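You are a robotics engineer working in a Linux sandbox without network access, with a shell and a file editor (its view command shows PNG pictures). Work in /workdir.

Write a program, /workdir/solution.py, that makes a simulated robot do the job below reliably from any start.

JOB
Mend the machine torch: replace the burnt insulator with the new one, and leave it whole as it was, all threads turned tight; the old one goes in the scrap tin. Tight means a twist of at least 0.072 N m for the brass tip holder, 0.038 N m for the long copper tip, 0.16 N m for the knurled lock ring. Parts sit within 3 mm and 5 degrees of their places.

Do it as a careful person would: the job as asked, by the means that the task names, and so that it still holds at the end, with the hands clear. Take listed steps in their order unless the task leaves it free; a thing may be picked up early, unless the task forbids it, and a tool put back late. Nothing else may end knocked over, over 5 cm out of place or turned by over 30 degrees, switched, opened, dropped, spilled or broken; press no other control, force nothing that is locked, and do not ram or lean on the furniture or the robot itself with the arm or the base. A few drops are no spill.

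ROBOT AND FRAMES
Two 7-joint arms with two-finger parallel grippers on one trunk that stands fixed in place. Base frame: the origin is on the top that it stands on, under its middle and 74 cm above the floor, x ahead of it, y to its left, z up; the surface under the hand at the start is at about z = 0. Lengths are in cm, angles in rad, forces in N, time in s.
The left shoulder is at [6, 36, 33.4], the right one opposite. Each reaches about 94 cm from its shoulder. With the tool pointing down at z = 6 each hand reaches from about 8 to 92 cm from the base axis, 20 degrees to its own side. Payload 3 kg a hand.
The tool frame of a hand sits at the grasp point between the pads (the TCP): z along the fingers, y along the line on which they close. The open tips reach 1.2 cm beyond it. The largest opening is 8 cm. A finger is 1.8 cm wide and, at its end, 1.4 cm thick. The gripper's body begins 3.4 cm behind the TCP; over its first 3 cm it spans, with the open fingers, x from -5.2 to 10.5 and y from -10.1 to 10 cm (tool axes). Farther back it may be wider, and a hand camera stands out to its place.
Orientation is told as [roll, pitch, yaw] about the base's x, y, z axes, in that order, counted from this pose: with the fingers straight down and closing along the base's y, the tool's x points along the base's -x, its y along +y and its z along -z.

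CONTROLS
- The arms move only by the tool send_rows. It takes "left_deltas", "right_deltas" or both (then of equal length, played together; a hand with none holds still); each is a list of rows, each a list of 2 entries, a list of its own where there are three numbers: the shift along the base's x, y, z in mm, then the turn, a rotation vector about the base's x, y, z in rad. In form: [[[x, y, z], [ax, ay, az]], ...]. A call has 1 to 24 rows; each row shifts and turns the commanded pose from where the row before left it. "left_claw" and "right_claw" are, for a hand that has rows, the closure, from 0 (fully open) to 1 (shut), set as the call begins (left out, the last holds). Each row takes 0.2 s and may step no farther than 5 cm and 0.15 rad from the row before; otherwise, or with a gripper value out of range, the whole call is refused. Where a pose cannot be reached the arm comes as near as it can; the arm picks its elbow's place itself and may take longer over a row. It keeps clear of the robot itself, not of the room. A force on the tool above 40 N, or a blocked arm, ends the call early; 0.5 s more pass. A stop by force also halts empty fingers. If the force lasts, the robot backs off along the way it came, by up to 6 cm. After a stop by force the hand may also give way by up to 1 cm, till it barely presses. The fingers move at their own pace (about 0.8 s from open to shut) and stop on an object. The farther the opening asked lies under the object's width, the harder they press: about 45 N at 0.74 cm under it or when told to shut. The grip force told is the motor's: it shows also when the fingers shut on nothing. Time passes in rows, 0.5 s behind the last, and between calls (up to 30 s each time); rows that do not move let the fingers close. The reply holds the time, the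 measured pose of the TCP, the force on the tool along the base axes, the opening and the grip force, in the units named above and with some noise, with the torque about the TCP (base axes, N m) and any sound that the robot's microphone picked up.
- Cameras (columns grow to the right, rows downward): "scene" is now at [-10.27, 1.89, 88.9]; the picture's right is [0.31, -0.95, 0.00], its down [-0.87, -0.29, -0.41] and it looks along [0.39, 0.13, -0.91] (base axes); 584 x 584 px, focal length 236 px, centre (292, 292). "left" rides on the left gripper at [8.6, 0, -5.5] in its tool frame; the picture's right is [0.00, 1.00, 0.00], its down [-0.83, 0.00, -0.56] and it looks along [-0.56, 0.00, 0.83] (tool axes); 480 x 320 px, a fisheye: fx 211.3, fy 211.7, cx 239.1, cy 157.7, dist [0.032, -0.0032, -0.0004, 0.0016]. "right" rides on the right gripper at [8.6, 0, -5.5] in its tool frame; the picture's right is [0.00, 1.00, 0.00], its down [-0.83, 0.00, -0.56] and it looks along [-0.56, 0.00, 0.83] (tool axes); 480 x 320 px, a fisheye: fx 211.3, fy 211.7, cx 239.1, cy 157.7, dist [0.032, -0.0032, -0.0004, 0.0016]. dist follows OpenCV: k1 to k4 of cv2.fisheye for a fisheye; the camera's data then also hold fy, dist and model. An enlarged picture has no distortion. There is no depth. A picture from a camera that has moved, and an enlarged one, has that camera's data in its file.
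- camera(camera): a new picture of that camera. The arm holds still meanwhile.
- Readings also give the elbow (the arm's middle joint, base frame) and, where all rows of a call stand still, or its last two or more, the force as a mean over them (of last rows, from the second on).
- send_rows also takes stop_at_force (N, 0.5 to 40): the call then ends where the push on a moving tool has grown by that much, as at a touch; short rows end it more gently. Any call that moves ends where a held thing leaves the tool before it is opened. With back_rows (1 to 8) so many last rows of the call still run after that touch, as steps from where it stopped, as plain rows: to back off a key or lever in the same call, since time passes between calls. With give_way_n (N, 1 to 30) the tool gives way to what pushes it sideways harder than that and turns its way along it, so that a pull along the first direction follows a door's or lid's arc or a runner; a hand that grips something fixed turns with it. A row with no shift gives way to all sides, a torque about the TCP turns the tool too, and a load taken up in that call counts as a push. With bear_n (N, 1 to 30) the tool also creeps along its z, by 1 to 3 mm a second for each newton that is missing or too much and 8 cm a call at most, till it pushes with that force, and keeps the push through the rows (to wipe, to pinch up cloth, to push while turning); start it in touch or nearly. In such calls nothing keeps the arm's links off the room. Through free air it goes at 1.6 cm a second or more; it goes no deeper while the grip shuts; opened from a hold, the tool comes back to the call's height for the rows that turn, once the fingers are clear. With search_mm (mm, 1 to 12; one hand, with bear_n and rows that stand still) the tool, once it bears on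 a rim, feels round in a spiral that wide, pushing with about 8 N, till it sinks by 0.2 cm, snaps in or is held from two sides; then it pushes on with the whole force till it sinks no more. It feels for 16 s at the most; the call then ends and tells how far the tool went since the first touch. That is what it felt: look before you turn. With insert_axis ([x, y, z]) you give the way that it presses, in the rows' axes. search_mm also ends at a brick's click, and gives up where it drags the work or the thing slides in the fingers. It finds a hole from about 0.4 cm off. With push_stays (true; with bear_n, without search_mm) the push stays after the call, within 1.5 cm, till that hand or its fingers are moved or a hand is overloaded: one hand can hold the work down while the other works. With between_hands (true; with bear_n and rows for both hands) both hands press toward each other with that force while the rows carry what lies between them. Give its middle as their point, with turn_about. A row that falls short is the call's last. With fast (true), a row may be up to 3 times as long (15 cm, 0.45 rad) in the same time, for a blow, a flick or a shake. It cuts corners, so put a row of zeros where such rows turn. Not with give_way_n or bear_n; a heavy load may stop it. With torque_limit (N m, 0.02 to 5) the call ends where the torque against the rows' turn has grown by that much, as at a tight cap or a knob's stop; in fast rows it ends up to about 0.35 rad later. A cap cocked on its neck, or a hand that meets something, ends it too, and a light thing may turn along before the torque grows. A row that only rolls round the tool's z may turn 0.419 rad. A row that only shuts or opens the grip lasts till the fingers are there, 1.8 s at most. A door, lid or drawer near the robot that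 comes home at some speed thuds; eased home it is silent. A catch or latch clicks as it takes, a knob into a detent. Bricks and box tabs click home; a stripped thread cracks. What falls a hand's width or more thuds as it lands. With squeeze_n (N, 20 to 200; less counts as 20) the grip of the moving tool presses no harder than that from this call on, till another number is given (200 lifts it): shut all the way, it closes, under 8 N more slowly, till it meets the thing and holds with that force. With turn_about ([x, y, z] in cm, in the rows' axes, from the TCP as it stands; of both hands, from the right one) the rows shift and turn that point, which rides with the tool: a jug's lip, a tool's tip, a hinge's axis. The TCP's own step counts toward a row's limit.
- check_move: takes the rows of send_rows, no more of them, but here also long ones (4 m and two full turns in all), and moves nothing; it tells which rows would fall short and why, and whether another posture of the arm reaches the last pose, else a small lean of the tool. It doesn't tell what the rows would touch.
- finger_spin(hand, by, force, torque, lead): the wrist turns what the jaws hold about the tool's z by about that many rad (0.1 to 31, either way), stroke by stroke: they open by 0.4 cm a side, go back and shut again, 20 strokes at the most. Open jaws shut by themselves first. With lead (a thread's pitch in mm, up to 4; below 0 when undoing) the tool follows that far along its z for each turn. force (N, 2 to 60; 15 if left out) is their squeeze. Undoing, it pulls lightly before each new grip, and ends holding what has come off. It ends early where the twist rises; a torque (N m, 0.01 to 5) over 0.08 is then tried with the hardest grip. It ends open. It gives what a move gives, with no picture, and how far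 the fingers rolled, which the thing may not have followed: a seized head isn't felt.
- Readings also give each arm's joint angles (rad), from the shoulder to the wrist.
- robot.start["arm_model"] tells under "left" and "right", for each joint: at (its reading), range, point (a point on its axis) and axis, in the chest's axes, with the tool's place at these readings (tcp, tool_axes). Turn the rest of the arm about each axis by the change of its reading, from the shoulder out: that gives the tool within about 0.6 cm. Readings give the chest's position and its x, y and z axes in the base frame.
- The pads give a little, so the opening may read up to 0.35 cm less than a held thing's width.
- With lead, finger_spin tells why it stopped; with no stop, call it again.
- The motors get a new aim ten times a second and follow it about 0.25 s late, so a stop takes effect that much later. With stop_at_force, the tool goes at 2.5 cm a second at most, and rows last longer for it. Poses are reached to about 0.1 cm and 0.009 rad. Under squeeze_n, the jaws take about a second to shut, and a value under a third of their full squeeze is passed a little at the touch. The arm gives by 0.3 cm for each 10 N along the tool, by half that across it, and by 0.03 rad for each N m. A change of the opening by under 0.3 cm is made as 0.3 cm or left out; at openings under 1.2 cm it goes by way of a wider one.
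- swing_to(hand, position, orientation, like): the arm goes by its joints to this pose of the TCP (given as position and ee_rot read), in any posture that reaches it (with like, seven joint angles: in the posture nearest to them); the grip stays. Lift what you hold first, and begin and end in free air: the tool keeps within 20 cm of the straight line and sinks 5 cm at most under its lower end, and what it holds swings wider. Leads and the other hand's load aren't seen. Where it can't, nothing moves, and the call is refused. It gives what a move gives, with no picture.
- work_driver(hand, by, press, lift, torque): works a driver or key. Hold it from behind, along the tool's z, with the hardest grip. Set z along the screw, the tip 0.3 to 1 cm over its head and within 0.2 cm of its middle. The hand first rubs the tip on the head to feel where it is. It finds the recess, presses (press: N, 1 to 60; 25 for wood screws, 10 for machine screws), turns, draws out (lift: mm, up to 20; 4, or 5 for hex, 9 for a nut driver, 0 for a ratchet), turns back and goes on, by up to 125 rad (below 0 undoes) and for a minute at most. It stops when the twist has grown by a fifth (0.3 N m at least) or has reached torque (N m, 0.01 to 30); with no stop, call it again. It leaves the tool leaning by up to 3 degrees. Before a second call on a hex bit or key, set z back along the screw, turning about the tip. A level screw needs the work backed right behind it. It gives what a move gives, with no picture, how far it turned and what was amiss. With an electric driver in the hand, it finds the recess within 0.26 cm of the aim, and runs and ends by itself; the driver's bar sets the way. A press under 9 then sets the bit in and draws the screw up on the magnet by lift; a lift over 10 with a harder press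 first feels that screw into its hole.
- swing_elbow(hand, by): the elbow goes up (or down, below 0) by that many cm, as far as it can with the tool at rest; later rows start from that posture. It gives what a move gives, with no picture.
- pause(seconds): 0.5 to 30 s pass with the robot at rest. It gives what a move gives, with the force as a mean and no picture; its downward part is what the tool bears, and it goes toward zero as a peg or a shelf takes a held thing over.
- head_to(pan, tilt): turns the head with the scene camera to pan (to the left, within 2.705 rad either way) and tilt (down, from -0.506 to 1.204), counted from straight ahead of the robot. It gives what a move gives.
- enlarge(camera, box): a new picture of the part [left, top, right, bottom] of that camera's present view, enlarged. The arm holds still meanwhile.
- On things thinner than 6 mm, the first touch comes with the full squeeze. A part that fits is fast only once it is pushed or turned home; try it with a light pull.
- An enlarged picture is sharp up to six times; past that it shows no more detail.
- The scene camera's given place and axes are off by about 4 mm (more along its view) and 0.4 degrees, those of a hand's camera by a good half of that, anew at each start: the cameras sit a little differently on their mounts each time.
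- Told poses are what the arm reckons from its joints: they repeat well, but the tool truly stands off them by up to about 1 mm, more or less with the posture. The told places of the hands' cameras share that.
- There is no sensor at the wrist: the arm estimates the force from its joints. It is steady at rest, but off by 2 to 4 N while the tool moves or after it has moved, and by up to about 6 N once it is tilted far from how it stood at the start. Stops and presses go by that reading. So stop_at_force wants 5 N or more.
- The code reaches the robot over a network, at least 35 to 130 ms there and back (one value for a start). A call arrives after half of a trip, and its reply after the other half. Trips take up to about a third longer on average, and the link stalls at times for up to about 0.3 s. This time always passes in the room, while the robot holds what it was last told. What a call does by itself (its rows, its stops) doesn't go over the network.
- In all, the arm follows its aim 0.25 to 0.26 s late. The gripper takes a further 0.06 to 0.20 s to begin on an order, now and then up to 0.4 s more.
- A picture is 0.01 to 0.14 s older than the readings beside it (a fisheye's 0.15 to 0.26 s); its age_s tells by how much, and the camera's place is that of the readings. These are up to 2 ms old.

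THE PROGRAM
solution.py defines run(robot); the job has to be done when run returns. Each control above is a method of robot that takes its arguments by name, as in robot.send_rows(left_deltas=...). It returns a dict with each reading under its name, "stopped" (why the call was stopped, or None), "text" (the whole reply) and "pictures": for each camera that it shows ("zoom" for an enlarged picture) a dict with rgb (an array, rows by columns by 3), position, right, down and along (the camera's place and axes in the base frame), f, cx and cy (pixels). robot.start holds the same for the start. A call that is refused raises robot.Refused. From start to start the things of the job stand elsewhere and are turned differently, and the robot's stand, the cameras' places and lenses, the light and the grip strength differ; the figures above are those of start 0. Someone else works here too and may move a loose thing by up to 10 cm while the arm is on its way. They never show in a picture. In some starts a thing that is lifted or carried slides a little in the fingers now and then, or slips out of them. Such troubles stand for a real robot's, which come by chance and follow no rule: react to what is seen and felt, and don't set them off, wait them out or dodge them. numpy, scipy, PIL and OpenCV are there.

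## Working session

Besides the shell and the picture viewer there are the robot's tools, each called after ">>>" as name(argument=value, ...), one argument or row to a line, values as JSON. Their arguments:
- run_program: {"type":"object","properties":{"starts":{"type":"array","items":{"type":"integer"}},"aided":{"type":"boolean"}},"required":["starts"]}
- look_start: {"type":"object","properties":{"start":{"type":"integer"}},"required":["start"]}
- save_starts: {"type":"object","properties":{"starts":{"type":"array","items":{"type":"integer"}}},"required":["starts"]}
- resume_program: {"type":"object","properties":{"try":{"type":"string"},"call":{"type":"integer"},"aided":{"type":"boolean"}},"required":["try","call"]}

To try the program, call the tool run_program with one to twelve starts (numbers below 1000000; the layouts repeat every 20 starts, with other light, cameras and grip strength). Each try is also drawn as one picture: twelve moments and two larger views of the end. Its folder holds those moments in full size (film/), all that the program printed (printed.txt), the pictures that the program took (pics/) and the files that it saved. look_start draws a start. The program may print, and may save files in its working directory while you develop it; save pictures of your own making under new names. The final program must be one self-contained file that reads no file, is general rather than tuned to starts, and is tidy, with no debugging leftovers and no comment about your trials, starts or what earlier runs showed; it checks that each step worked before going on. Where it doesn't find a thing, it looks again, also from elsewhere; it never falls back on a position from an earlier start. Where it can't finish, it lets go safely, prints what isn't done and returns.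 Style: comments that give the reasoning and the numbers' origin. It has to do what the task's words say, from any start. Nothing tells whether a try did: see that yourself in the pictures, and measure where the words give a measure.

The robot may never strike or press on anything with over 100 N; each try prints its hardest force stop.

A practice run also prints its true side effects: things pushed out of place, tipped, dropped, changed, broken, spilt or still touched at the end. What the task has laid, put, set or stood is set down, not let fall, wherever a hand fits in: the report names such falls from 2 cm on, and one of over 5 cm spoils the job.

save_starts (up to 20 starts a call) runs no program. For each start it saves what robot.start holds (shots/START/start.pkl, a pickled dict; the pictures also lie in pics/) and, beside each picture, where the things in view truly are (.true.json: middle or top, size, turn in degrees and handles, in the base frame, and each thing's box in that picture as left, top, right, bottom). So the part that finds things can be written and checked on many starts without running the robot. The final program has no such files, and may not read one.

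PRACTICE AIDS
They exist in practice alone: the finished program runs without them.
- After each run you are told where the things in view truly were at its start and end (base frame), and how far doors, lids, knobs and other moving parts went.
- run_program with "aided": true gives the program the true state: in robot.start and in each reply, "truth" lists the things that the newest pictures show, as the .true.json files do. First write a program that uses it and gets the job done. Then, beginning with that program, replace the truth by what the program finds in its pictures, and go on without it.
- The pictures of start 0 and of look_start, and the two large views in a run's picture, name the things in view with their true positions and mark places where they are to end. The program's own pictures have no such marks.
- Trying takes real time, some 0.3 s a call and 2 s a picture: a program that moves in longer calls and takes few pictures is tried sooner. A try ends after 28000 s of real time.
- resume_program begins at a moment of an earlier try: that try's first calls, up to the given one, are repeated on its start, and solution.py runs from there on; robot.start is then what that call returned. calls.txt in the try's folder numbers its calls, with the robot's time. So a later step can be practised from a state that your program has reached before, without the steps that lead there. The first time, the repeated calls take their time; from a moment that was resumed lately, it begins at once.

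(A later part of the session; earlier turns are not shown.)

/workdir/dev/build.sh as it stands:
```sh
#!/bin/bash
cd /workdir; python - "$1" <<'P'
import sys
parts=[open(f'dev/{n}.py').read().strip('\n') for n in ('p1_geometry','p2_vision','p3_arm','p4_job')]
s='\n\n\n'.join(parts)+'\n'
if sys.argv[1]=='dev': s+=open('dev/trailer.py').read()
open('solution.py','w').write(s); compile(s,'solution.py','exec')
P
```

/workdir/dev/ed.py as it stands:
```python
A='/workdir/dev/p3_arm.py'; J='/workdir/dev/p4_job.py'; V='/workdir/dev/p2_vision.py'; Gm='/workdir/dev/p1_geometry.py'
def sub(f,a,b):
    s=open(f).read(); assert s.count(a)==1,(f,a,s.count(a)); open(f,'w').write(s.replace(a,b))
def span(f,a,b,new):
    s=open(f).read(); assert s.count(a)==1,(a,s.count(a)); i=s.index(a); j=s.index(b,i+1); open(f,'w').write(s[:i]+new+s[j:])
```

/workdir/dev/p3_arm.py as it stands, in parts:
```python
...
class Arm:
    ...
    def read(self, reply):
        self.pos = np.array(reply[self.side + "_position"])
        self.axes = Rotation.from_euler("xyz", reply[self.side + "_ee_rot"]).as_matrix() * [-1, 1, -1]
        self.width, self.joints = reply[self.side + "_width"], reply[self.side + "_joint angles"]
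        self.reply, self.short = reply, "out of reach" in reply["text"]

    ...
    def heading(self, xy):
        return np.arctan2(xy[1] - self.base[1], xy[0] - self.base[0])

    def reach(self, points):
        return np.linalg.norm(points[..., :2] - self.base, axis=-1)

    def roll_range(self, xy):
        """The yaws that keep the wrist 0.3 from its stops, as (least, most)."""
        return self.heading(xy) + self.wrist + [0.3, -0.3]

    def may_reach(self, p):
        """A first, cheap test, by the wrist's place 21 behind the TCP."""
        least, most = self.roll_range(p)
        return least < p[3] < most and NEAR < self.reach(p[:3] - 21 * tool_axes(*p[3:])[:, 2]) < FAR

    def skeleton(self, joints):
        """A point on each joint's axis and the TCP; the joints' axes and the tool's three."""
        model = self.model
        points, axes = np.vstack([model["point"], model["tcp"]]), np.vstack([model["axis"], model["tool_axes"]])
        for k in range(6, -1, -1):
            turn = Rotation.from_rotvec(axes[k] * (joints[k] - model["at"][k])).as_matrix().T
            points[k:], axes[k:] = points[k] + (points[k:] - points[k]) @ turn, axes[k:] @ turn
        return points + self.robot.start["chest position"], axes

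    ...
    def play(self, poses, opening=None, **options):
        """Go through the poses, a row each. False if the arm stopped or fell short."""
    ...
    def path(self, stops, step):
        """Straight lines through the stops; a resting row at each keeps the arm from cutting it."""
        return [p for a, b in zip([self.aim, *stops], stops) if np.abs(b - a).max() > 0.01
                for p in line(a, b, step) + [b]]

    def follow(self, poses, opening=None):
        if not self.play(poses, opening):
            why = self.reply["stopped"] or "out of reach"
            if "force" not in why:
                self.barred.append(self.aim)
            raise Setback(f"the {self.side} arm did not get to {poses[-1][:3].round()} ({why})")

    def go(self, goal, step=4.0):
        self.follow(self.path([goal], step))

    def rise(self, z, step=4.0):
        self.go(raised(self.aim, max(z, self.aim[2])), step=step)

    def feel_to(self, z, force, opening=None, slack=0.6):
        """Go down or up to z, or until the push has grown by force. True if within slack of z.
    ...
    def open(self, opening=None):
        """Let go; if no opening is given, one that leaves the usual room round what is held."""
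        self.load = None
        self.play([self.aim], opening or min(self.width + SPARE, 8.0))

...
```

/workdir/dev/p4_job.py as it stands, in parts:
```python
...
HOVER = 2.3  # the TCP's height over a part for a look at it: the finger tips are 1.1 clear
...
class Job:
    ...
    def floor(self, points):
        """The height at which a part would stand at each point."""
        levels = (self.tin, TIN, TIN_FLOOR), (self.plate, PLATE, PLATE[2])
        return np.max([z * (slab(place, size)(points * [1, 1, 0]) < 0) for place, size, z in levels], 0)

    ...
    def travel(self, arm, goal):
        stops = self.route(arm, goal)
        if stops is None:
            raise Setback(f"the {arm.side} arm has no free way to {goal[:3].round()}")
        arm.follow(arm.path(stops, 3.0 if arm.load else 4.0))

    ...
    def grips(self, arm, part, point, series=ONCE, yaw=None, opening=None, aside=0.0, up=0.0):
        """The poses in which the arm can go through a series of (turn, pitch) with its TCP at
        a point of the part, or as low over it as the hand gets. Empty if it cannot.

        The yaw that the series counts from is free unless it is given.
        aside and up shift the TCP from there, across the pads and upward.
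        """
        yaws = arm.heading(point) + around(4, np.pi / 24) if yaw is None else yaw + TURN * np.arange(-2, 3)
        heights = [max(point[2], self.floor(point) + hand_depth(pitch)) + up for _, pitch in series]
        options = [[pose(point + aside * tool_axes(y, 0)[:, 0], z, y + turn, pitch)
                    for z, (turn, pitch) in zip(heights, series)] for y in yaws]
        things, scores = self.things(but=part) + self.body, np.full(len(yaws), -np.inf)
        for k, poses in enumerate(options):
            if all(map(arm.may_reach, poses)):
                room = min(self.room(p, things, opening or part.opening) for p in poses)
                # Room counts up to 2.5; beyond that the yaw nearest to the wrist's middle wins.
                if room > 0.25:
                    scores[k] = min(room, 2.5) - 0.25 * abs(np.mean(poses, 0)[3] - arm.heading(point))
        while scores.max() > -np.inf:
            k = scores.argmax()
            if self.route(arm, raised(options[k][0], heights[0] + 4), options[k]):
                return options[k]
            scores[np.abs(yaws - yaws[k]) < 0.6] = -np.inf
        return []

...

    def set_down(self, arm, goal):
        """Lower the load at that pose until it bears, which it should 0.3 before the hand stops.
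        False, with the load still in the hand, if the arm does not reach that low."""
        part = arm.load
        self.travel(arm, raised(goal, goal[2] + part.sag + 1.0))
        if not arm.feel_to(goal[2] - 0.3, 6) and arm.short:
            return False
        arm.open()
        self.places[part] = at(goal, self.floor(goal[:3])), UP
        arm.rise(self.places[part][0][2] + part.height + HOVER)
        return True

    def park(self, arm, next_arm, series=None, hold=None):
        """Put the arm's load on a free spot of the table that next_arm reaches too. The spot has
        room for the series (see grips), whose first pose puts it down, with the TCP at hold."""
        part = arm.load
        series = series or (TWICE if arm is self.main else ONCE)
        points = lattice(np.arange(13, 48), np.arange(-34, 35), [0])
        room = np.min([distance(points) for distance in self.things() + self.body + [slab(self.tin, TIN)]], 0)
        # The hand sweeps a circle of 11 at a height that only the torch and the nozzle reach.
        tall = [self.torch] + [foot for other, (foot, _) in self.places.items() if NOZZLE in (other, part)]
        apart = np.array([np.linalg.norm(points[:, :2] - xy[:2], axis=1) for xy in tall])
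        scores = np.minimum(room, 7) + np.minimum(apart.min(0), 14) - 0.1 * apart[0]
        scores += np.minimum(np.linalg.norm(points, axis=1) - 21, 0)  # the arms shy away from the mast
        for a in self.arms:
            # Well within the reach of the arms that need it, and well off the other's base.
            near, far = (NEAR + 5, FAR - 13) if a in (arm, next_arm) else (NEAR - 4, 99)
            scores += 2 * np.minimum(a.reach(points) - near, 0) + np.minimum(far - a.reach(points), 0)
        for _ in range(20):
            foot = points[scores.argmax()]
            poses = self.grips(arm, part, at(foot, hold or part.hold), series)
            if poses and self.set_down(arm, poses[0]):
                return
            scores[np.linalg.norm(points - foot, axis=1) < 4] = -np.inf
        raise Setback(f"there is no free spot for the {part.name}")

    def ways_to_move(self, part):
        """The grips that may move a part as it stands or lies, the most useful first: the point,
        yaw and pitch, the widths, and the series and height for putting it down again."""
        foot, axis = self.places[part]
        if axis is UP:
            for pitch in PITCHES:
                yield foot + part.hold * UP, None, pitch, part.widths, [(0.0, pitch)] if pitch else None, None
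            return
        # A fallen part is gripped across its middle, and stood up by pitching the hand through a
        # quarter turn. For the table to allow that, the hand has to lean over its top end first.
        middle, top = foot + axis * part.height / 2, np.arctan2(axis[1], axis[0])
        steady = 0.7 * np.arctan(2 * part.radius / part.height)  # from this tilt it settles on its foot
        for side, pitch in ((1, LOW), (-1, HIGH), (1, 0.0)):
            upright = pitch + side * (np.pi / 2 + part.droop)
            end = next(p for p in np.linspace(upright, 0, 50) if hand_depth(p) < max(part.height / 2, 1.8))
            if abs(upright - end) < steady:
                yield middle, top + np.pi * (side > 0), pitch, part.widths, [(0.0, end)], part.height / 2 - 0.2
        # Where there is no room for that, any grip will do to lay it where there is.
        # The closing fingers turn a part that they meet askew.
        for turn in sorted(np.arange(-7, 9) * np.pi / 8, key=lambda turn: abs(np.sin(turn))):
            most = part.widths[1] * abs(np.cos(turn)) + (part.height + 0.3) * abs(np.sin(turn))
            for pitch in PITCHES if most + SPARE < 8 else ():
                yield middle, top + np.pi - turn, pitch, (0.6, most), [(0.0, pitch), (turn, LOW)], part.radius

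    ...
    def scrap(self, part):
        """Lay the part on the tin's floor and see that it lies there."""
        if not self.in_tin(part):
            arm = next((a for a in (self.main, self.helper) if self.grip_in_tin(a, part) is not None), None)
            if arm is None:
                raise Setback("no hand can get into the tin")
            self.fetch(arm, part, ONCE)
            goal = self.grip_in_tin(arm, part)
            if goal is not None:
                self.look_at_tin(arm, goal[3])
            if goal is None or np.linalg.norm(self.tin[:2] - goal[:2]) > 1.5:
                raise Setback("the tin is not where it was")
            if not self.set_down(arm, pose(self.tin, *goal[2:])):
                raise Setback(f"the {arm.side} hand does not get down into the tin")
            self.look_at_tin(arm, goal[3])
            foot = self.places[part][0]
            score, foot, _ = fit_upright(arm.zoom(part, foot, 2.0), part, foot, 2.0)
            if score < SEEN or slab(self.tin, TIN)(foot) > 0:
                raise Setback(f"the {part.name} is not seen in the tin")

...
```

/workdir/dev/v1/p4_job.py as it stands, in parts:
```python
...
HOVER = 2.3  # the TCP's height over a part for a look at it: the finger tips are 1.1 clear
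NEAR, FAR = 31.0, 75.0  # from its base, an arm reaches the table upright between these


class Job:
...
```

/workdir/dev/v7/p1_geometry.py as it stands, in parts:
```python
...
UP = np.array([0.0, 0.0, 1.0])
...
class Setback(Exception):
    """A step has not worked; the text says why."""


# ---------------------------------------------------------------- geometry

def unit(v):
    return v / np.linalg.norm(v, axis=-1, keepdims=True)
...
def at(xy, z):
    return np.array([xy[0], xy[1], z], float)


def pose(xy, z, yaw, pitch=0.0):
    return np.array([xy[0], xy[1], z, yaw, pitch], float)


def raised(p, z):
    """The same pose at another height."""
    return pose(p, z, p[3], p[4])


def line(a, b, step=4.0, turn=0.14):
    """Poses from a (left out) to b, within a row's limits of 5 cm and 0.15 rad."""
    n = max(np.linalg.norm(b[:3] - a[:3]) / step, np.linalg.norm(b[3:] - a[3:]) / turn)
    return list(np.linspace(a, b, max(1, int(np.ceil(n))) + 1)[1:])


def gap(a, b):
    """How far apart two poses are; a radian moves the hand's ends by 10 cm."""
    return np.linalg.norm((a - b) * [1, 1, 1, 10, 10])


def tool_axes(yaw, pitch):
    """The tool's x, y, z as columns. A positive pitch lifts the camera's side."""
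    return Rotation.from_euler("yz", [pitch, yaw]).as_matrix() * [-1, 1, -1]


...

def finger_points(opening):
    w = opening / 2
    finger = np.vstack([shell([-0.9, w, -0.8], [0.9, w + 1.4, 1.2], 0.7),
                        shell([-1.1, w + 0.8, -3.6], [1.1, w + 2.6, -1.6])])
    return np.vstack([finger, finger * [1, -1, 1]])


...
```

```bash
cd /workdir && grep -n '^# \(>>\|!!\|WALL\|grips\)' runs/040_start84/log.txt | sed -n '12,110p' | cut -c1-150
```

```text
74:# >> undo lock ring 0.00
75:# >> engage lock ring 5.40
76:# >> lift_elbow
151:# >> insist take_off nozzle
152:# >> lift_off nozzle
161:# >> park r r
163:# grips r nozzle [32.0,-6.0,5.9] L(0.00,0.00) -> L[32.0,-6.0,5.9,0.46,0.0]
164:# >> set_down r [32.0,-6.0,5.9,0.46,0.0]
171:# >> insist <lambda> None
172:# >> feel_axis tip
184:# >> insist take_off tip
185:# >> lift_off tip
186:# >> undo tip holder
187:# >> engage tip holder 11.10
188:# >> lift_elbow
239:# >> park r r
240:# >> lift_elbow
243:# grips r tip [19.0,12.0,1.5] L(0.00,0.00) -> L[19.0,12.0,1.5,0.65,0.0]
244:# >> set_down r [19.0,12.0,1.5,0.65,0.0]
249:# !! set_down Setback the tip holder has slipped out of the fingers
250:# !! park Setback the tip holder has slipped out of the fingers
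251:# >> recover tip
257:# >> lift_elbow
272:# >> search tip
301:# >> insist take_off gas
302:# >> lift_off gas
310:# >> park r r
312:# grips r gas [40.0,-24.0,1.45] L(0.00,0.00) -> L[40.0,-24.0,1.45,-0.18,0.0]
313:# >> set_down r [40.0,-24.0,1.45,-0.18,0.0]
320:# >> insist scrap burnt
321:# >> scrap burnt
323:# grips r burnt [26.32,26.25,1.8] -> ([26.32,26.25,1.8,0.86,0.0])
324:# >> lift_off burnt
333:# grips r burnt [26.32,26.25,1.8] -> ([26.32,26.25,1.8,0.86,0.0])
338:# >> set_down r [26.25,26.58,1.8,0.86,0.0]
351:# >> insist put_on new
352:# >> put_on new
354:# grips r new [16.07,4.92,1.4] L(0.00,0.00) -> L[16.07,4.92,1.4,2.77,0.0]
355:# >> pick r new L[16.07,4.92,1.4,2.77,0.0]
370:# >> lift_elbow
385:# >> insist put_on gas
386:# >> put_on gas
388:# grips r gas [40.0,-24.0,1.45] L(0.00,0.00) -> L[40.0,-24.0,1.45,-0.18,0.0]
389:# >> pick r gas L[40.0,-24.0,1.45,-0.18,0.0]
411:# >> lift_elbow
418:# >> insist put_on tip
419:# >> put_on tip
420:# >> move tip r
421:# grips r tip [15.34,10.03,0.85] ((0.00,-0.52)) 0.71 3.35 0 0 -> ()
422:# grips l tip [15.34,10.03,0.85] ((0.00,-0.52)) 0.71 3.35 0 0 -> ()
423:# grips r tip [15.34,10.03,0.85] ((0.00,0.87)) -2.43 3.35 0 0 -> ()
424:# grips l tip [15.34,10.03,0.85] ((0.00,0.87)) -2.43 3.35 0 0 -> ()
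425:# grips r tip [15.34,10.03,0.85] ((0.00,0.00)) 0.71 3.35 0 0 -> ()
426:# grips l tip [15.34,10.03,0.85] ((0.00,0.00)) 0.71 3.35 0 0 -> ()
428:# grips r tip [15.34,10.03,0.85] ((0.00,0.35)) 0.71 3.35 0 0 -> ([15.34,10.03,1.59,0.71,0.35])
429:# >> pick r tip ([15.34,10.03,1.59,0.71,0.35]) (0.60,1.95)
439:# >> park r r ((0.00,0.35),(0.00,-0.52)) 0.85
441:# grips r tip [18.0,11.0,0.85] ((0.00,0.35),(0.00,-0.52)) -> ([18.0,11.0,1.59,1.32,0.35],[18.0,11.0,1.64,1.32,-0.52])
442:# >> set_down r [18.0,11.0,1.59,1.32,0.35]
449:# >> search tip
465:# >> lift_elbow
468:# >> lift_elbow
482:# >> move tip r
484:# grips r tip [18.09,11.07,0.85] ((0.00,-0.52)) 1.24 3.35 0 0 -> ([18.09,11.07,1.64,1.24,-0.52])
485:# >> pick r tip ([18.09,11.07,1.64,1.24,-0.52]) (1.35,1.95)
496:# >> park r r ((0.00,1.03)) 2.00
499:# grips r tip [18.0,11.0,2.0] ((0.00,1.03)) -> ([18.0,11.0,2.19,1.45,1.03])
500:# >> set_down r [18.0,11.0,2.19,1.45,1.03]
504:# !! set_down Setback the right arm did not get to [18. 11.  5.] (out of reach)
505:# !! park Setback the right arm did not get to [18. 11.  5.] (out of reach)
506:# !! move Setback the right arm did not get to [18. 11.  5.] (out of reach)
507:# !! put_on Setback the right arm did not get to [18. 11.  5.] (out of reach)
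508:# >> recover tip
511:# >> park r r
512:# >> lift_elbow
515:# grips r tip [18.0,11.0,1.5] L(0.00,0.00) -> L[18.0,11.0,1.5,0.93,0.0]
516:# >> set_down r [18.0,11.0,1.5,0.93,0.0]
526:# WALL [18.0,11.06,13.5,0.93,0.0] [54.0,-42.0,38.0,0.0,0.0] -50.2 -44.2
528:# WALL [18.0,11.06,13.5,0.93,0.0] [54.0,-42.0,38.0,0.0,0.0] -53.8 -44.2
530:# WALL [18.0,11.06,13.5,0.93,0.0] [54.0,-42.0,38.0,0.0,0.0] -51.9 -44.2
532:# WALL [18.0,11.06,13.5,0.93,0.0] [54.0,-42.0,38.0,0.0,0.0] -51.2 -44.2
534:# WALL [18.0,11.06,13.5,0.93,0.0] [54.0,-42.0,38.0,0.0,0.0] -46.4 -44.2
535:# >> untwist
541:# >> put_on tip
543:# grips r tip [18.0,11.0,1.5] L(0.00,0.00) -> L[18.0,11.0,1.5,0.93,0.0]
544:# >> pick r tip L[18.0,11.0,1.5,0.93,0.0]
551:# !! pick Setback the tip holder is not where it was
552:# !! put_on Setback the tip holder is not where it was
553:# >> recover tip
571:# >> search tip
622:# >> lift_elbow
649:# >> put_on tip
650:# >> move tip r
655:# grips r tip [16.91,10.82,0.85] ((0.00,-0.52)) 0.96 3.35 0 0 -> ([16.91,10.82,1.64,0.96,-0.52])
656:# >> pick r tip ([16.91,10.82,1.64,0.96,-0.52]) (1.35,1.95)
667:# >> park r r ((0.00,1.03)) 2.00
668:# >> lift_elbow
670:# >> untwist
682:# grips r tip [18.0,11.0,2.0] ((0.00,1.03)) -> ([18.0,11.0,2.19,2.76,1.03])
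```

```bash
cd /workdir && sed -n '239,250p;495,525p' runs/040_start84/log.txt | sed -E 's/ F\[[^]]*\] T\[[^]]*\]//' | cut -c1-330; echo; sed -n '666,800p' runs/040_start84/log.txt | grep -vE '^[0-9]+ (camera|enlarg)' | sed -E 's/ F\[[^]]*\] T\[[^]]*\]//' | cut -c1-260 | head -60
```

```text
# >> park r r
# >> lift_elbow
188 swing_ r t423.1 p[32.03,7.99,15.03] e[0.005,-0.002,-2.304] w1.6 g28.6 E[16,-26,63] Q[0.6,0.2,0.5,2.4,-0.2,0.6,-2.8] by=20 right hand out of reach, approached as far as the arm can: row 1 
189 check_ r  every row is in reach 
# grips r tip [19.0,12.0,1.5] L(0.00,0.00) -> L[19.0,12.0,1.5,0.65,0.0]
# >> set_down r [19.0,12.0,1.5,0.65,0.0]
190 check_ r  every row is in reach 
191 send_r r t429.0 p[19.03,12.04,14.96] e[-0.003,0.003,0.658] w1.6 g28.0 E[11,-24,63] Q[1.0,0.2,0.3,2.4,-0.1,0.6,0.7]   tip[19.0,12.0,16.4] y-52 t0
192 send_r r t430.6 p[18.96,12.04,3.96] e[-0.007,0.0,0.649] w0.0 g0.1 E[14,-16,58] Q[1.2,0.4,0.1,2.4,-0.2,0.3,0.8]  stopped in row 6 (right hand): the held thing left the tool; the commanded pose is now the measured one tip[14.9,9.4,0.8] y-49 t90
193 send_r r t431.3 p[18.98,12.02,3.95] e[0.002,0.0,0.649] w0.0 g0.0 E[14,-16,58] Q[1.1,0.4,0.1,2.4,-0.2,0.3,0.8] squeeze_n=22  
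# !! set_down Setback the tip holder has slipped out of the fingers
# !! park Setback the tip holder has slipped out of the fingers
350 send_r r t639.2 p[18.13,11.09,13.53] e[-0.001,-0.518,1.241] w1.75 g20.0 E[4,-20,62] Q[1.9,0.3,-0.4,2.3,2.3,-0.1,-2.0]   hol[18.5,12.1,12.6] y-17 t90 tip[17.9,10.4,12.6] y-17 t90
# >> park r r ((0.00,1.03)) 2.00
351 check_ r  right hand would fall short: row 2 (row 2: the arm would meet the other arm; short by 0.2 cm and 0.14 rad; another posture of the arm reaches the last pose) 
352 check_ r  every row is in reach 
# grips r tip [18.0,11.0,2.0] ((0.00,1.03)) -> ([18.0,11.0,2.19,1.45,1.03])
# >> set_down r [18.0,11.0,2.19,1.45,1.03]
353 check_ r  right hand would fall short: row 2 (row 2: the arm would meet the other arm; short by 0.2 cm and 0.14 rad; another posture of the arm reaches the last pose) 
354 check_ r  every row is in reach 
355 send_r r t642.8 p[18.06,10.98,13.5] e[-0.002,0.384,1.361] w1.75 g19.8 E[-2,-16,58] Q[2.3,0.6,-1.0,2.1,0.5,1.1,-0.4]  right hand out of reach, approached as far as the arm can: row 8 (row 8: the arm would meet the other arm; short by 0.0 cm and 0.122 rad) hol[18.0,10.9,12.1] y17 t38 tip[17.8,9.8,13.5] y17 t38
# !! set_down Setback the right arm did not get to [18. 11.  5.] (out of reach)
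# !! park Setback the right arm did not get to [18. 11.  5.] (out of reach)
# !! move Setback the right arm did not get to [18. 11.  5.] (out of reach)
# !! put_on Setback the right arm did not get to [18. 11.  5.] (out of reach)
# >> recover tip
356 send_r r t644.6 p[18.11,10.98,14.97] e[-0.002,0.383,1.361] w1.75 g19.4 E[-2,-17,59] Q[2.3,0.5,-1.0,2.1,0.4,1.2,-0.4] stop_at_force=10  hol[18.1,11.0,13.5] y17 t38 tip[17.9,9.8,15.0] y17 t38
# feel_to 15.00 10 -> True
# >> park r r
# >> lift_elbow
357 swing_ r t646.5 p[18.14,10.99,14.98] e[-0.002,0.383,1.361] w1.75 g19.4 E[7,-19,61] Q[1.7,0.3,-0.3,2.1,0.1,1.1,-0.1] by=20 right hand out of reach, approached as far as the arm can: row 1 
358 check_ r  every row is in reach 
# grips r tip [18.0,11.0,1.5] L(0.00,0.00) -> L[18.0,11.0,1.5,0.93,0.0]
# >> set_down r [18.0,11.0,1.5,0.93,0.0]
359 check_ r  every row is in reach 
360 send_r r t649.2 p[17.92,10.98,4.0] e[0.005,0.002,0.932] w1.75 g20.2 E[7,-15,59] Q[1.6,0.4,-0.2,2.4,0.3,0.3,0.1]   hol[18.2,11.4,2.6] y-16 t60 tip[17.3,10.1,3.6] y-16 t60
361 send_r r t651.1 p[17.91,11.01,2.58] e[0.005,0.002,0.932] w1.75 g20.2 E[8,-14,58] Q[1.6,0.5,-0.2,2.4,0.3,0.3,0.1] stop_at_force=6 stopped in row 6 (right hand): the force on the tool changed by as much as was asked; the commanded pose now lies on the row's line, as far along as the tool go hol[18.2,11.5,1.3] y-18 t65 tip[17.3
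362 send_r r t652.3 p[18.0,11.06,2.5] e[-0.003,0.004,0.932] w1.75 g19.6 E[7,-14,58] Q[1.6,0.5,-0.2,2.4,0.3,0.3,0.1] stop_at_force=6 stopped in row 3 (right hand): the force on the tool changed by as much as was asked; the commanded pose now lies on the row's line, as far along as the tool go hol[18.3,11.5,1.2] y-18 t66 tip[17.3,
# feel_to 1.20 6 -> False
363 send_r r t653.5 p[18.0,11.06,2.5] e[-0.003,0.004,0.932] w3.15 g0.2 E[7,-14,58] Q[1.6,0.5,-0.2,2.4,0.3,0.3,0.1]   hol[17.4,11.8,0.8] y-101 t90 tip[16.4,10.3,0.8] y157 t90
364 send_r r t654.7 p[18.0,11.02,6.65] e[-0.002,0.0,0.932] w3.15 g0.1 E[7,-17,60] Q[1.6,0.4,-0.3,2.4,0.3,0.4,0.2]   hol[17.4,11.8,0.8] y-125 t90 tip[16.4,10.3,0.8] y155 t90
365 send_r r t656.1 p[17.92,11.02,13.49] e[-0.002,0.0,0.932] w3.15 g0.1 E[7,-23,63] Q[1.7,0.2,-0.3,2.5,0.1,0.5,0.3]   
366 check_ r  every row is in reach 

455 send_r r t756.4 p[16.91,10.77,13.49] e[-0.007,-0.527,0.963] w1.75 g20.1 E[-1,-21,62] Q[-0.7,-0.4,2.0,2.7,-0.3,-0.2,0.8]   hol[17.6,11.7,12.7] y-59 t90 tip[16.5,10.2,12.7] y-67 t90
# >> park r r ((0.00,1.03)) 2.00
# >> lift_elbow
456 swing_ r t757.3 p[16.91,10.77,13.49] e[-0.007,-0.527,0.965] w1.75 g20.6 E[-1,-21,62] Q[-0.7,-0.4,2.0,2.7,-0.3,-0.2,0.8] by=20 right hand out of reach, approached as far as the arm can: row 1 hol[17.5,11.7,12.7] y-58 t90 tip[16.5,10.2,12.6] y-65 t90
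# >> untwist
457 send_r r t760.0 p[16.94,10.79,39.53] e[-0.001,-0.527,0.958] w1.75 g20.6 E[-3,-41,64] Q[0.9,-0.5,0.5,2.6,0.1,0.6,0.3]   hol[17.6,11.7,38.7] y-54 t90 tip[16.5,10.2,38.7] y-57 t90
458 swing_ r t760.8 p[16.94,10.79,39.52] e[-0.002,-0.527,0.96] w1.75 g20.4 E[-2,-41,65] Q[0.9,-0.5,0.4,2.6,0.0,0.6,0.4] position=[16.94, 10.79, 39.53] orientation=[-0.001, -0.527, 0.958]  hol[17.6,11.7,38.7] y-58 t90 tip[16.5,10.2,38.7] y-62 t90
459 check_ r  right hand would fall short: row 2 (row 2: the arm would meet the other arm; short by 5.1 cm and 0.279 rad; another posture of the arm reaches the last pose) hol[17.6,11.7,38.7] y-57 t90 tip[16.5,10.2,38.7] y-61 t90
460 check_ r  right hand would fall short: row 3, 4, 5 (row 3: the arm would meet the other arm; short by 22.3 cm and 0.0 rad; another posture of the arm reaches the last pos 
461 check_ r  right hand would fall short: row 3 (row 3: the arm would meet the other arm; short by 0.0 cm and 0.244 rad; another posture of the arm reaches the last pose) 
462 check_ r  right hand would fall short: row 3 (row 3: the arm would meet the other arm; short by 2.6 cm and 0.14 rad; another posture of the arm reaches the last pose) tip[16.5,10.2,38.7] y-60 t90
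463 check_ r  right hand would fall short: row 3 (row 3: the arm would meet the other arm; short by 7.6 cm and 0.524 rad; another posture of the arm reaches the last pose) hol[17.6,11.7,38.7] y-56 t90
464 check_ r  right hand would fall short: row 3, 4, 5 (row 3: the arm would meet the other arm; short by 10.0 cm and 0.82 rad; another posture of the arm reaches the last po hol[17.6,11.7,38.7] y-57 t90
465 check_ r  right hand would fall short: row 4, 5, 6 (row 4: the arm would meet the other arm; short by 25.4 cm and 0.017 rad; another posture of the arm reaches the last p 
466 check_ r  right hand would fall short: row 4, 5, 6 (row 4: the arm would meet the other arm; short by 0.0 cm and 0.977 rad; another posture of the arm reaches the last po 
467 check_ r  every row is in reach 
# grips r tip [18.0,11.0,2.0] ((0.00,1.03)) -> ([18.0,11.0,2.19,2.76,1.03])
# >> set_down r [18.0,11.0,2.19,2.76,1.03]
468 check_ r  right hand would fall short: row 3, 4 (row 3: the arm would meet the other arm; short by 10.0 cm and 0.82 rad; another posture of the arm reaches the last pose) 
469 check_ r  right hand would fall short: row 4, 5 (row 4: the arm would meet the other arm; short by 25.4 cm and 0.017 rad; another posture of the arm reaches the last pose 
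470 check_ r  right hand would fall short: row 4, 5 (row 4: the arm would meet the other arm; short by 0.0 cm and 0.977 rad; another posture of the arm reaches the last pose) 
471 check_ r  every row is in reach tip[16.5,10.2,38.7] y-61 t90
472 send_r r t765.8 p[21.45,7.22,15.99] e[-0.005,0.67,2.445] w1.75 g20.0 E[9,-22,63] Q[1.2,0.2,0.2,2.3,-0.7,1.1,-0.6]  right hand out of reach, approached as far as the arm can: row 16 (row 16: the arm would meet the other arm; short by 1.0 cm and 0.07 rad) ho
# !! set_down Setback the right arm did not get to [18. 11.  5.] (out of reach)
# !! park Setback the right arm did not get to [18. 11.  5.] (out of reach)
# !! move Setback the right arm did not get to [18. 11.  5.] (out of reach)
# !! put_on Setback the right arm did not get to [18. 11.  5.] (out of reach)
# >> recover tip
473 send_r r t766.9 p[21.48,7.2,16.01] e[-0.005,0.668,2.444] w1.75 g20.3 E[9,-22,63] Q[1.2,0.2,0.2,2.3,-0.7,1.1,-0.6] stop_at_force=10  hol[21.8,7.0,14.7] y140 t22 tip[22.3,6.5,16.4] y140 t22
# feel_to 15.99 10 -> True
# >> park r r
474 check_ r  every row is in reach 
# grips r tip [18.0,11.0,1.5] L(0.00,0.00) -> L[18.0,11.0,1.5,0.93,0.0]
# >> set_down r [18.0,11.0,1.5,0.93,0.0]
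475 check_ r  every row is in reach 
476 send_r r t768.2 p[21.38,7.37,15.8] e[-0.002,0.646,2.386] w1.75 g20.8 E[10,-21,62] Q[1.2,0.2,0.2,2.3,-0.6,1.1,-0.6]  right hand out of reach, approached as far as the arm can: row 1 (row 1: the arm would meet the other arm; short by 0.3 cm and 0.07 rad) hol
# !! set_down Setback the right arm did not get to [18. 11.  4.] (out of reach)
# !! park Setback the right arm did not get to [18. 11.  4.] (out of reach)
# !! recover Setback the right arm did not get to [18. 11.  4.] (out of reach)
# >> recover tip
477 send_r r t769.3 p[21.37,7.37,15.8] e[-0.002,0.646,2.388] w1.75 g19.9 E[10,-21,62] Q[1.2,0.2,0.2,2.3,-0.6,1.1,-0.6] stop_at_force=10  
# feel_to 15.80 10 -> True
# >> park r r
478 check_ r  every row is in reach tip[22.2,6.6,16.2] y136 t23
# grips r tip [18.0,11.0,1.5] L(0.00,0.00) -> L[18.0,11.0,1.5,0.93,0.0]
# >> set_down r [18.0,11.0,1.5,0.93,0.0]
479 check_ r  every row is in reach 
480 send_r r t770.5 p[21.37,7.37,15.8] e[-0.002,0.646,2.388] w1.75 g20.4 E[10,-21,62] Q[1.2,0.2,0.2,2.3,-0.6,1.1,-0.6]  right hand out of reach, approached as far as the arm can: row 1 (row 1: the arm would meet the other arm; short by 0.6 cm and 0.14 rad) tip
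# !! set_down Setback the right arm did not get to [18. 11.  4.] (out of reach)
# !! park Setback the right arm did not get to [18. 11.  4.] (out of reach)
# !! recover Setback the right arm did not get to [18. 11.  4.] (out of reach)
# >> recover tip
481 send_r r t771.7 p[21.37,7.37,15.8] e[-0.002,0.646,2.388] w1.75 g20.1 E[10,-21,62] Q[1.2,0.2,0.2,2.3,-0.6,1.1,-0.6] stop_at_force=10  
# feel_to 15.80 10 -> True
# >> park r r
482 check_ r  every row is in reach 
# grips r tip [18.0,11.0,1.5] L(0.00,0.00) -> L[18.0,11.0,1.5,0.93,0.0]
# >> set_down r [18.0,11.0,1.5,0.93,0.0]
483 check_ r  every row is in reach 
484 send_r r t773.0 p[21.37,7.37,15.8] e[-0.002,0.646,2.388] w1.75 g19.7 E[10,-21,62] Q[1.2,0.2,0.2,2.3,-0.6,1.1,-0.6]  right hand out of reach, approached as far as the arm can: row 1 (row 1: the arm would meet the other arm; short by 0.6 cm and 0.14 rad) 
```

```bash
cd /workdir && mkdir -p dev/v8 && cp dev/p[1-4]*.py dev/v8/ && python - <<'E'
import sys; sys.path.insert(0,'dev')
from ed import *
sub(Gm,'''    """A step has not worked; the text says why."""
''','''    """A step has not worked; the text says why."""


class OutOfReach(Setback):
    """The arm cannot get there, but is free to go elsewhere."""
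''')
span(A,'    def follow(self, poses, opening=None):','    def go(self','''    def follow(self, poses, opening=None):
        """Play the poses. An arm that falls short may be hemmed in, so it backs out the way it came."""
        start, goal = self.aim, poses[-1][:3].round() if poses else None
        if self.play(poses, opening):
            return
        if "force" in (self.reply["stopped"] or ""):
            raise Setback(f"the {self.side} hand has met something on its way to {goal}")
        self.barred.append(self.aim)
        back = [start, *poses][np.argmin([gap(p, self.aim) for p in poses])::-1]
        self.play(line(self.aim, back[0], turn=0.07) + back[1:])
        raise OutOfReach(f"the {self.side} arm does not reach {goal}")

''')
sub(A,'''        start, goal = self.aim, poses[-1][:3].round() if poses else None
        if self.play(poses, opening):
            return
''','''        start = self.aim
        if self.play(poses, opening):
            return
        goal = poses[-1][:3].round()
''')
span(A,'    def may_reach(self, p):','    def skeleton','''    def may_reach(self, p):
        """A first, cheap test, by the wrist's place."""
        least, most = self.roll_range(p)
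        return least < p[3] < most and NEAR < self.reach(wrist_at(p)) < FAR

    def crowding(self, points):
        """By how much a wrist at each point is too near the other arm's base, which mirrors its own."""
        return np.maximum(APART - self.reach(points * [1, -1, 1]), 0)

''')
sub(A,'''NEAR, FAR = 31.0, 75.0  # from its base, an arm reaches the table upright between these
''','''NEAR, FAR = 31.0, 75.0  # from its base, an arm reaches the table upright between these
APART = 27.0  # the robot stops a leaning wrist 21 from the other arm's base; 6 more are wanted
''')
sub(Gm,'''def finger_points(opening):''','''WRIST = 21.0  # behind the TCP


def wrist_at(p):
    return p[:3] - WRIST * tool_axes(*p[3:])[:, 2]


def finger_points(opening):''')
sub(J,'''            raise Setback(f"the {arm.side} arm has no free way to {goal[:3].round()}")''','''            raise OutOfReach(f"the {arm.side} arm has no free way to {goal[:3].round()}")''')
sub(J,'''                # Room counts up to 2.5; beyond that the yaw nearest to the wrist's middle wins.
                if room > 0.25:
                    scores[k] = min(room, 2.5) - 0.25 * abs(np.mean(poses, 0)[3] - arm.heading(point))
''','''                # Room counts up to 2.5; beyond that the yaw that is easiest on the wrist wins.
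                strain = abs(np.mean(poses, 0)[3] - arm.heading(point)) + arm.crowding(wrist_at(poses[0]))
                if room > 0.25:
                    scores[k] = min(room, 2.5) - 0.25 * strain
''')
span(J,'    def set_down(self, arm, goal):','    def park(self','''    def set_down(self, arm, goal):
        """Lower the load at that pose until it bears, which it should 0.3 before the hand stops."""
        part = arm.load
        self.travel(arm, raised(goal, goal[2] + part.sag + 1.0))
        if not arm.feel_to(goal[2] - 0.3, 6) and arm.short:
            raise OutOfReach(f"the {arm.side} arm does not get the {part.name} down")
        arm.open()
        self.places[part] = at(goal, self.floor(goal[:3])), UP
        arm.rise(self.places[part][0][2] + part.height + HOVER)

''')
sub(J,'''            if not self.set_down(arm, pose(self.tin, *goal[2:])):
                raise Setback(f"the {arm.side} hand does not get down into the tin")
''','''            self.set_down(arm, pose(self.tin, *goal[2:]))
''')
span(J,'        scores += np.minimum(np.linalg.norm(points, axis=1) - 21, 0)','    def ways_to_move','''        scores += np.minimum(np.linalg.norm(points, axis=1) - 21, 0)  # the arms shy away from the mast
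        for a in (arm, next_arm):  # well within the reach of the arms that need it
            scores += np.minimum(a.reach(points) - NEAR - 5, 0) + np.minimum(FAR - 13 - a.reach(points), 0) / 2
            scores -= a.crowding(points)
        for _ in range(20):
            foot = points[scores.argmax()]
            poses = self.grips(arm, part, at(foot, hold or part.hold), series)
            with contextlib.suppress(OutOfReach):
                if poses:
                    self.set_down(arm, poses[0])
            if not arm.load:
                return
            scores[np.linalg.norm(points - foot, axis=1) < 4] = -np.inf
        raise Setback(f"there is no free spot for the {part.name}")

''')
E
sed -n '/    def park/,/    def ways_to_move/p' dev/p4_job.py; sed -n '/    def park/,/    def ways_to_move/p' dev/v8/p4_job.py | sed -n 10,18p
```

```text
    def park(self, arm, next_arm, series=None, hold=None):
        """Put the arm's load on a free spot of the table that next_arm reaches too. The spot has
        room for the series (see grips), whose first pose puts it down, with the TCP at hold."""
        part = arm.load
        series = series or (TWICE if arm is self.main else ONCE)
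        points = lattice(np.arange(13, 48), np.arange(-34, 35), [0])
        room = np.min([distance(points) for distance in self.things() + self.body + [slab(self.tin, TIN)]], 0)
        # The hand sweeps a circle of 11 at a height that only the torch and the nozzle reach.
        tall = [self.torch] + [foot for other, (foot, _) in self.places.items() if NOZZLE in (other, part)]
        apart = np.array([np.linalg.norm(points[:, :2] - xy[:2], axis=1) for xy in tall])
        scores = np.minimum(room, 7) + np.minimum(apart.min(0), 14) - 0.1 * apart[0]
        scores += np.minimum(np.linalg.norm(points, axis=1) - 21, 0)  # the arms shy away from the mast
        for a in (arm, next_arm):  # well within the reach of the arms that need it
            scores += np.minimum(a.reach(points) - NEAR - 5, 0) + np.minimum(FAR - 13 - a.reach(points), 0) / 2
            scores -= a.crowding(points)
        for _ in range(20):
            foot = points[scores.argmax()]
            poses = self.grips(arm, part, at(foot, hold or part.hold), series)
            with contextlib.suppress(OutOfReach):
                if poses:
                    self.set_down(arm, poses[0])
            if not arm.load:
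                return
            scores[np.linalg.norm(points - foot, axis=1) < 4] = -np.inf
        raise Setback(f"there is no free spot for the {part.name}")

    def ways_to_move(self, part):
        apart = np.array([np.linalg.norm(points[:, :2] - xy[:2], axis=1) for xy in tall])
        scores = np.minimum(room, 7) + np.minimum(apart.min(0), 14) - 0.1 * apart[0]
        scores += np.minimum(np.linalg.norm(points, axis=1) - 21, 0)  # the arms shy away from the mast
        for a in self.arms:
            # Well within the reach of the arms that need it, and well off the other's base.
            near, far = (NEAR + 5, FAR - 13) if a in (arm, next_arm) else (NEAR - 4, 99)
            scores += 2 * np.minimum(a.reach(points) - near, 0) + np.minimum(far - a.reach(points), 0)
        for _ in range(20):
            foot = points[scores.argmax()]
```

```bash
cd /workdir && python - <<'E'
import sys; sys.path.insert(0,'dev')
from ed import *
span(J,'        for a in (arm, next_arm):  # well within','        for _ in range(20):','''        lean = WRIST * abs(np.sin(series[0][1]))  # half of it is left to the choice of the yaw
        for a in self.arms:
            # Well within the reach of the arms that need it, and well off the other's base.
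            near, far = (NEAR + 5, FAR - 13) if a in (arm, next_arm) else (APART + lean / 2, 99)
            scores += 2 * np.minimum(a.reach(points) - near, 0) + np.minimum(far - a.reach(points), 0)
''')
sub(A,'''    def crowding(self, points):
        """By how much a wrist at each point is too near the other arm's base, which mirrors its own."""
        return np.maximum(APART - self.reach(points * [1, -1, 1]), 0)
''','''    def strain(self, p):
        """How far the wrist is rolled from its middle, plus how much too near it is to the other
        arm's base, which mirrors its own."""
        return abs(p[3] - self.heading(p)) + max(APART - self.reach(wrist_at(p) * [1, -1, 1]), 0)
''')
sub(J,'''                strain = abs(np.mean(poses, 0)[3] - arm.heading(point)) + arm.crowding(wrist_at(poses[0]))
                if room > 0.25:
                    scores[k] = min(room, 2.5) - 0.25 * strain
''','''                if room > 0.25:
                    scores[k] = min(room, 2.5) - 0.25 * np.mean([arm.strain(p) for p in poses])
''')
E
cp dev/tweak_slips.py dev/tweak.py; cat dev/tweak.py | head -4; dev/build.sh dev
```

```text
# practice only: made-up slips to exercise the recovery code
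import numpy as np
MODE=dict(slip=1.0, absent=0.25)
def install(G, robot):
```

```bash
cd /workdir && sed -i 's/slip=1.0, absent=0.25/slip=0.7, absent=0.0/' dev/tweak_slips.py && rm dev/tweak.py && rm -rf dev/__pycache__
```

```text
(no output)
```

>>> run_program(
  starts=[84],
  aided=true,
)

```text
start 84: the program ran to its end; ended at 1021 s after 525 calls; force stops 0; side effects: none; picture: runs/041_start84/film.png
truly, at the start (base frame, cm): new insulator middle [16.3, 5.0, 0.5], turned 64.0 degrees; long copper nozzle middle [32.0, 8.0, 9.8], turned -90.0 degrees; knurled lock ring middle [32.0, 8.0, 5.4], turned -90.0 degrees; scrap tin top [26.5, 26.5, 0.4], turned -70.0 degrees; torch leaflet middle [55.2, 3.8, 13.3], turned -93.0 degrees; mug middle [66.0, 56.0, 4.8], turned 50.0 degrees; scrap tin middle [26.5, 26.5, 1.5], turned -70.0 degrees
truly, at the end (base frame, cm): new insulator middle [32.0, 8.0, 7.5], turned 68.0 degrees; long copper nozzle middle [32.0, 8.0, 9.8], turned 180.0 degrees; knurled lock ring middle [32.0, 8.0, 5.4], turned -176.0 degrees; burnt insulator middle [26.4, 26.4, 0.9], turned -99.0 degrees; scrap tin top [26.5, 26.5, 0.4], turned -70.0 degrees; mug middle [66.0, 56.0, 4.8], turned 50.0 degrees
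The torch is mended and tight, and the burnt insulator is in the tin.
```

```bash
cd /workdir && python dev/sum.py 041 | grep -v "by=20" | cut -c1-200; grep -n '^# \(>> \(park\|move\|search\|recover\|set_down\)\|!!\)' runs/041_start84/log.txt | cut -c1-130
cat > /tmp/slips.py <<'E'
import glob,re
# real slips in all logged runs without synthetic ones
for run in sorted(glob.glob('/workdir/runs/0*')):
    try: L=open(run+'/log.txt').read().split('\n')
    except: continue
    if any(l.startswith('# SLIP') for l in L): continue
    for i,l in enumerate(L):
        if 'left the tool' in l: print(run.split('/')[-1], re.sub(r' e\[.*Q\[[^]]*\]','',l)[:60], l.split('measured one')[-1][:90])
E
python /tmp/slips.py
```

```text
041_start84 axis [-0.6  0.3] Ey -39.0 ins T T T T lv 6.06 6.00 6.12 7.11 7.90 10.0 9.66 5.39 4.75 fit 0.13 loc 0.61 picks 5 srch 2 untw 1
17:# >> search new
161:# >> park r r
164:# >> set_down r [32.0,-6.0,5.9,0.46,0.0]
239:# >> park r r
244:# >> set_down r [19.0,12.0,1.5,0.65,0.0]
263:# >> park r r
266:# >> set_down r [40.0,-24.0,1.45,-0.18,0.0]
291:# >> set_down r [26.3,26.4,1.8,0.86,0.0]
314:# !! pick Setback the new insulator is not where it was
315:# !! put_on Setback the new insulator is not where it was
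316:# >> recover new
341:# >> search new
019_start5 62 send_r l t194.5 p[27.0,-7.0,16.88] e[0.0,0.002,-1.117] F[  noz[27.0,-7.0,9.8] y-100 t0 ring[27.0,-7.0,6.3] y-58 t0
026_start45 288 send_r l t567.1 p[35.16,-22.59,15.03]  heard: thud|stopp  new[35.9,-24.2,0.6] y91 t0
026_start55 322 send_r l t596.7 p[29.01,-20.9,14.3]  stopped in row 4 (l  hol[28.8,-25.5,0.8] y38 t90 tip[29.9,-27.0,0.8] y38 t90
028_start62 244 send_r l t498.8 p[18.45,-9.91,14.99]  heard: thud|stoppe  new[17.0,-10.4,0.6] y168 t0
028_start62 302 send_r l t565.7 p[18.25,-19.62,15.0]  heard: thud|stoppe  new[18.1,-19.7,0.5] y-167 t0
028_start70 268 send_r l t543.8 p[41.09,15.91,9.38]  stopped in row 2 (l  new[41.0,15.9,0.5] y-87 t0
040_start84 192 send_r r t430.6 p[18.96,12.04,3.96]  stopped in row 6 (r  tip[14.9,9.4,0.8] y-49 t90
```

```bash
cd /workdir && cp dev/tweak_slips.py dev/tweak.py && rm -rf runs/02* runs/03[0-7]*/v*.pkl; du -sh runs
```

```text
3.9G	runs
```

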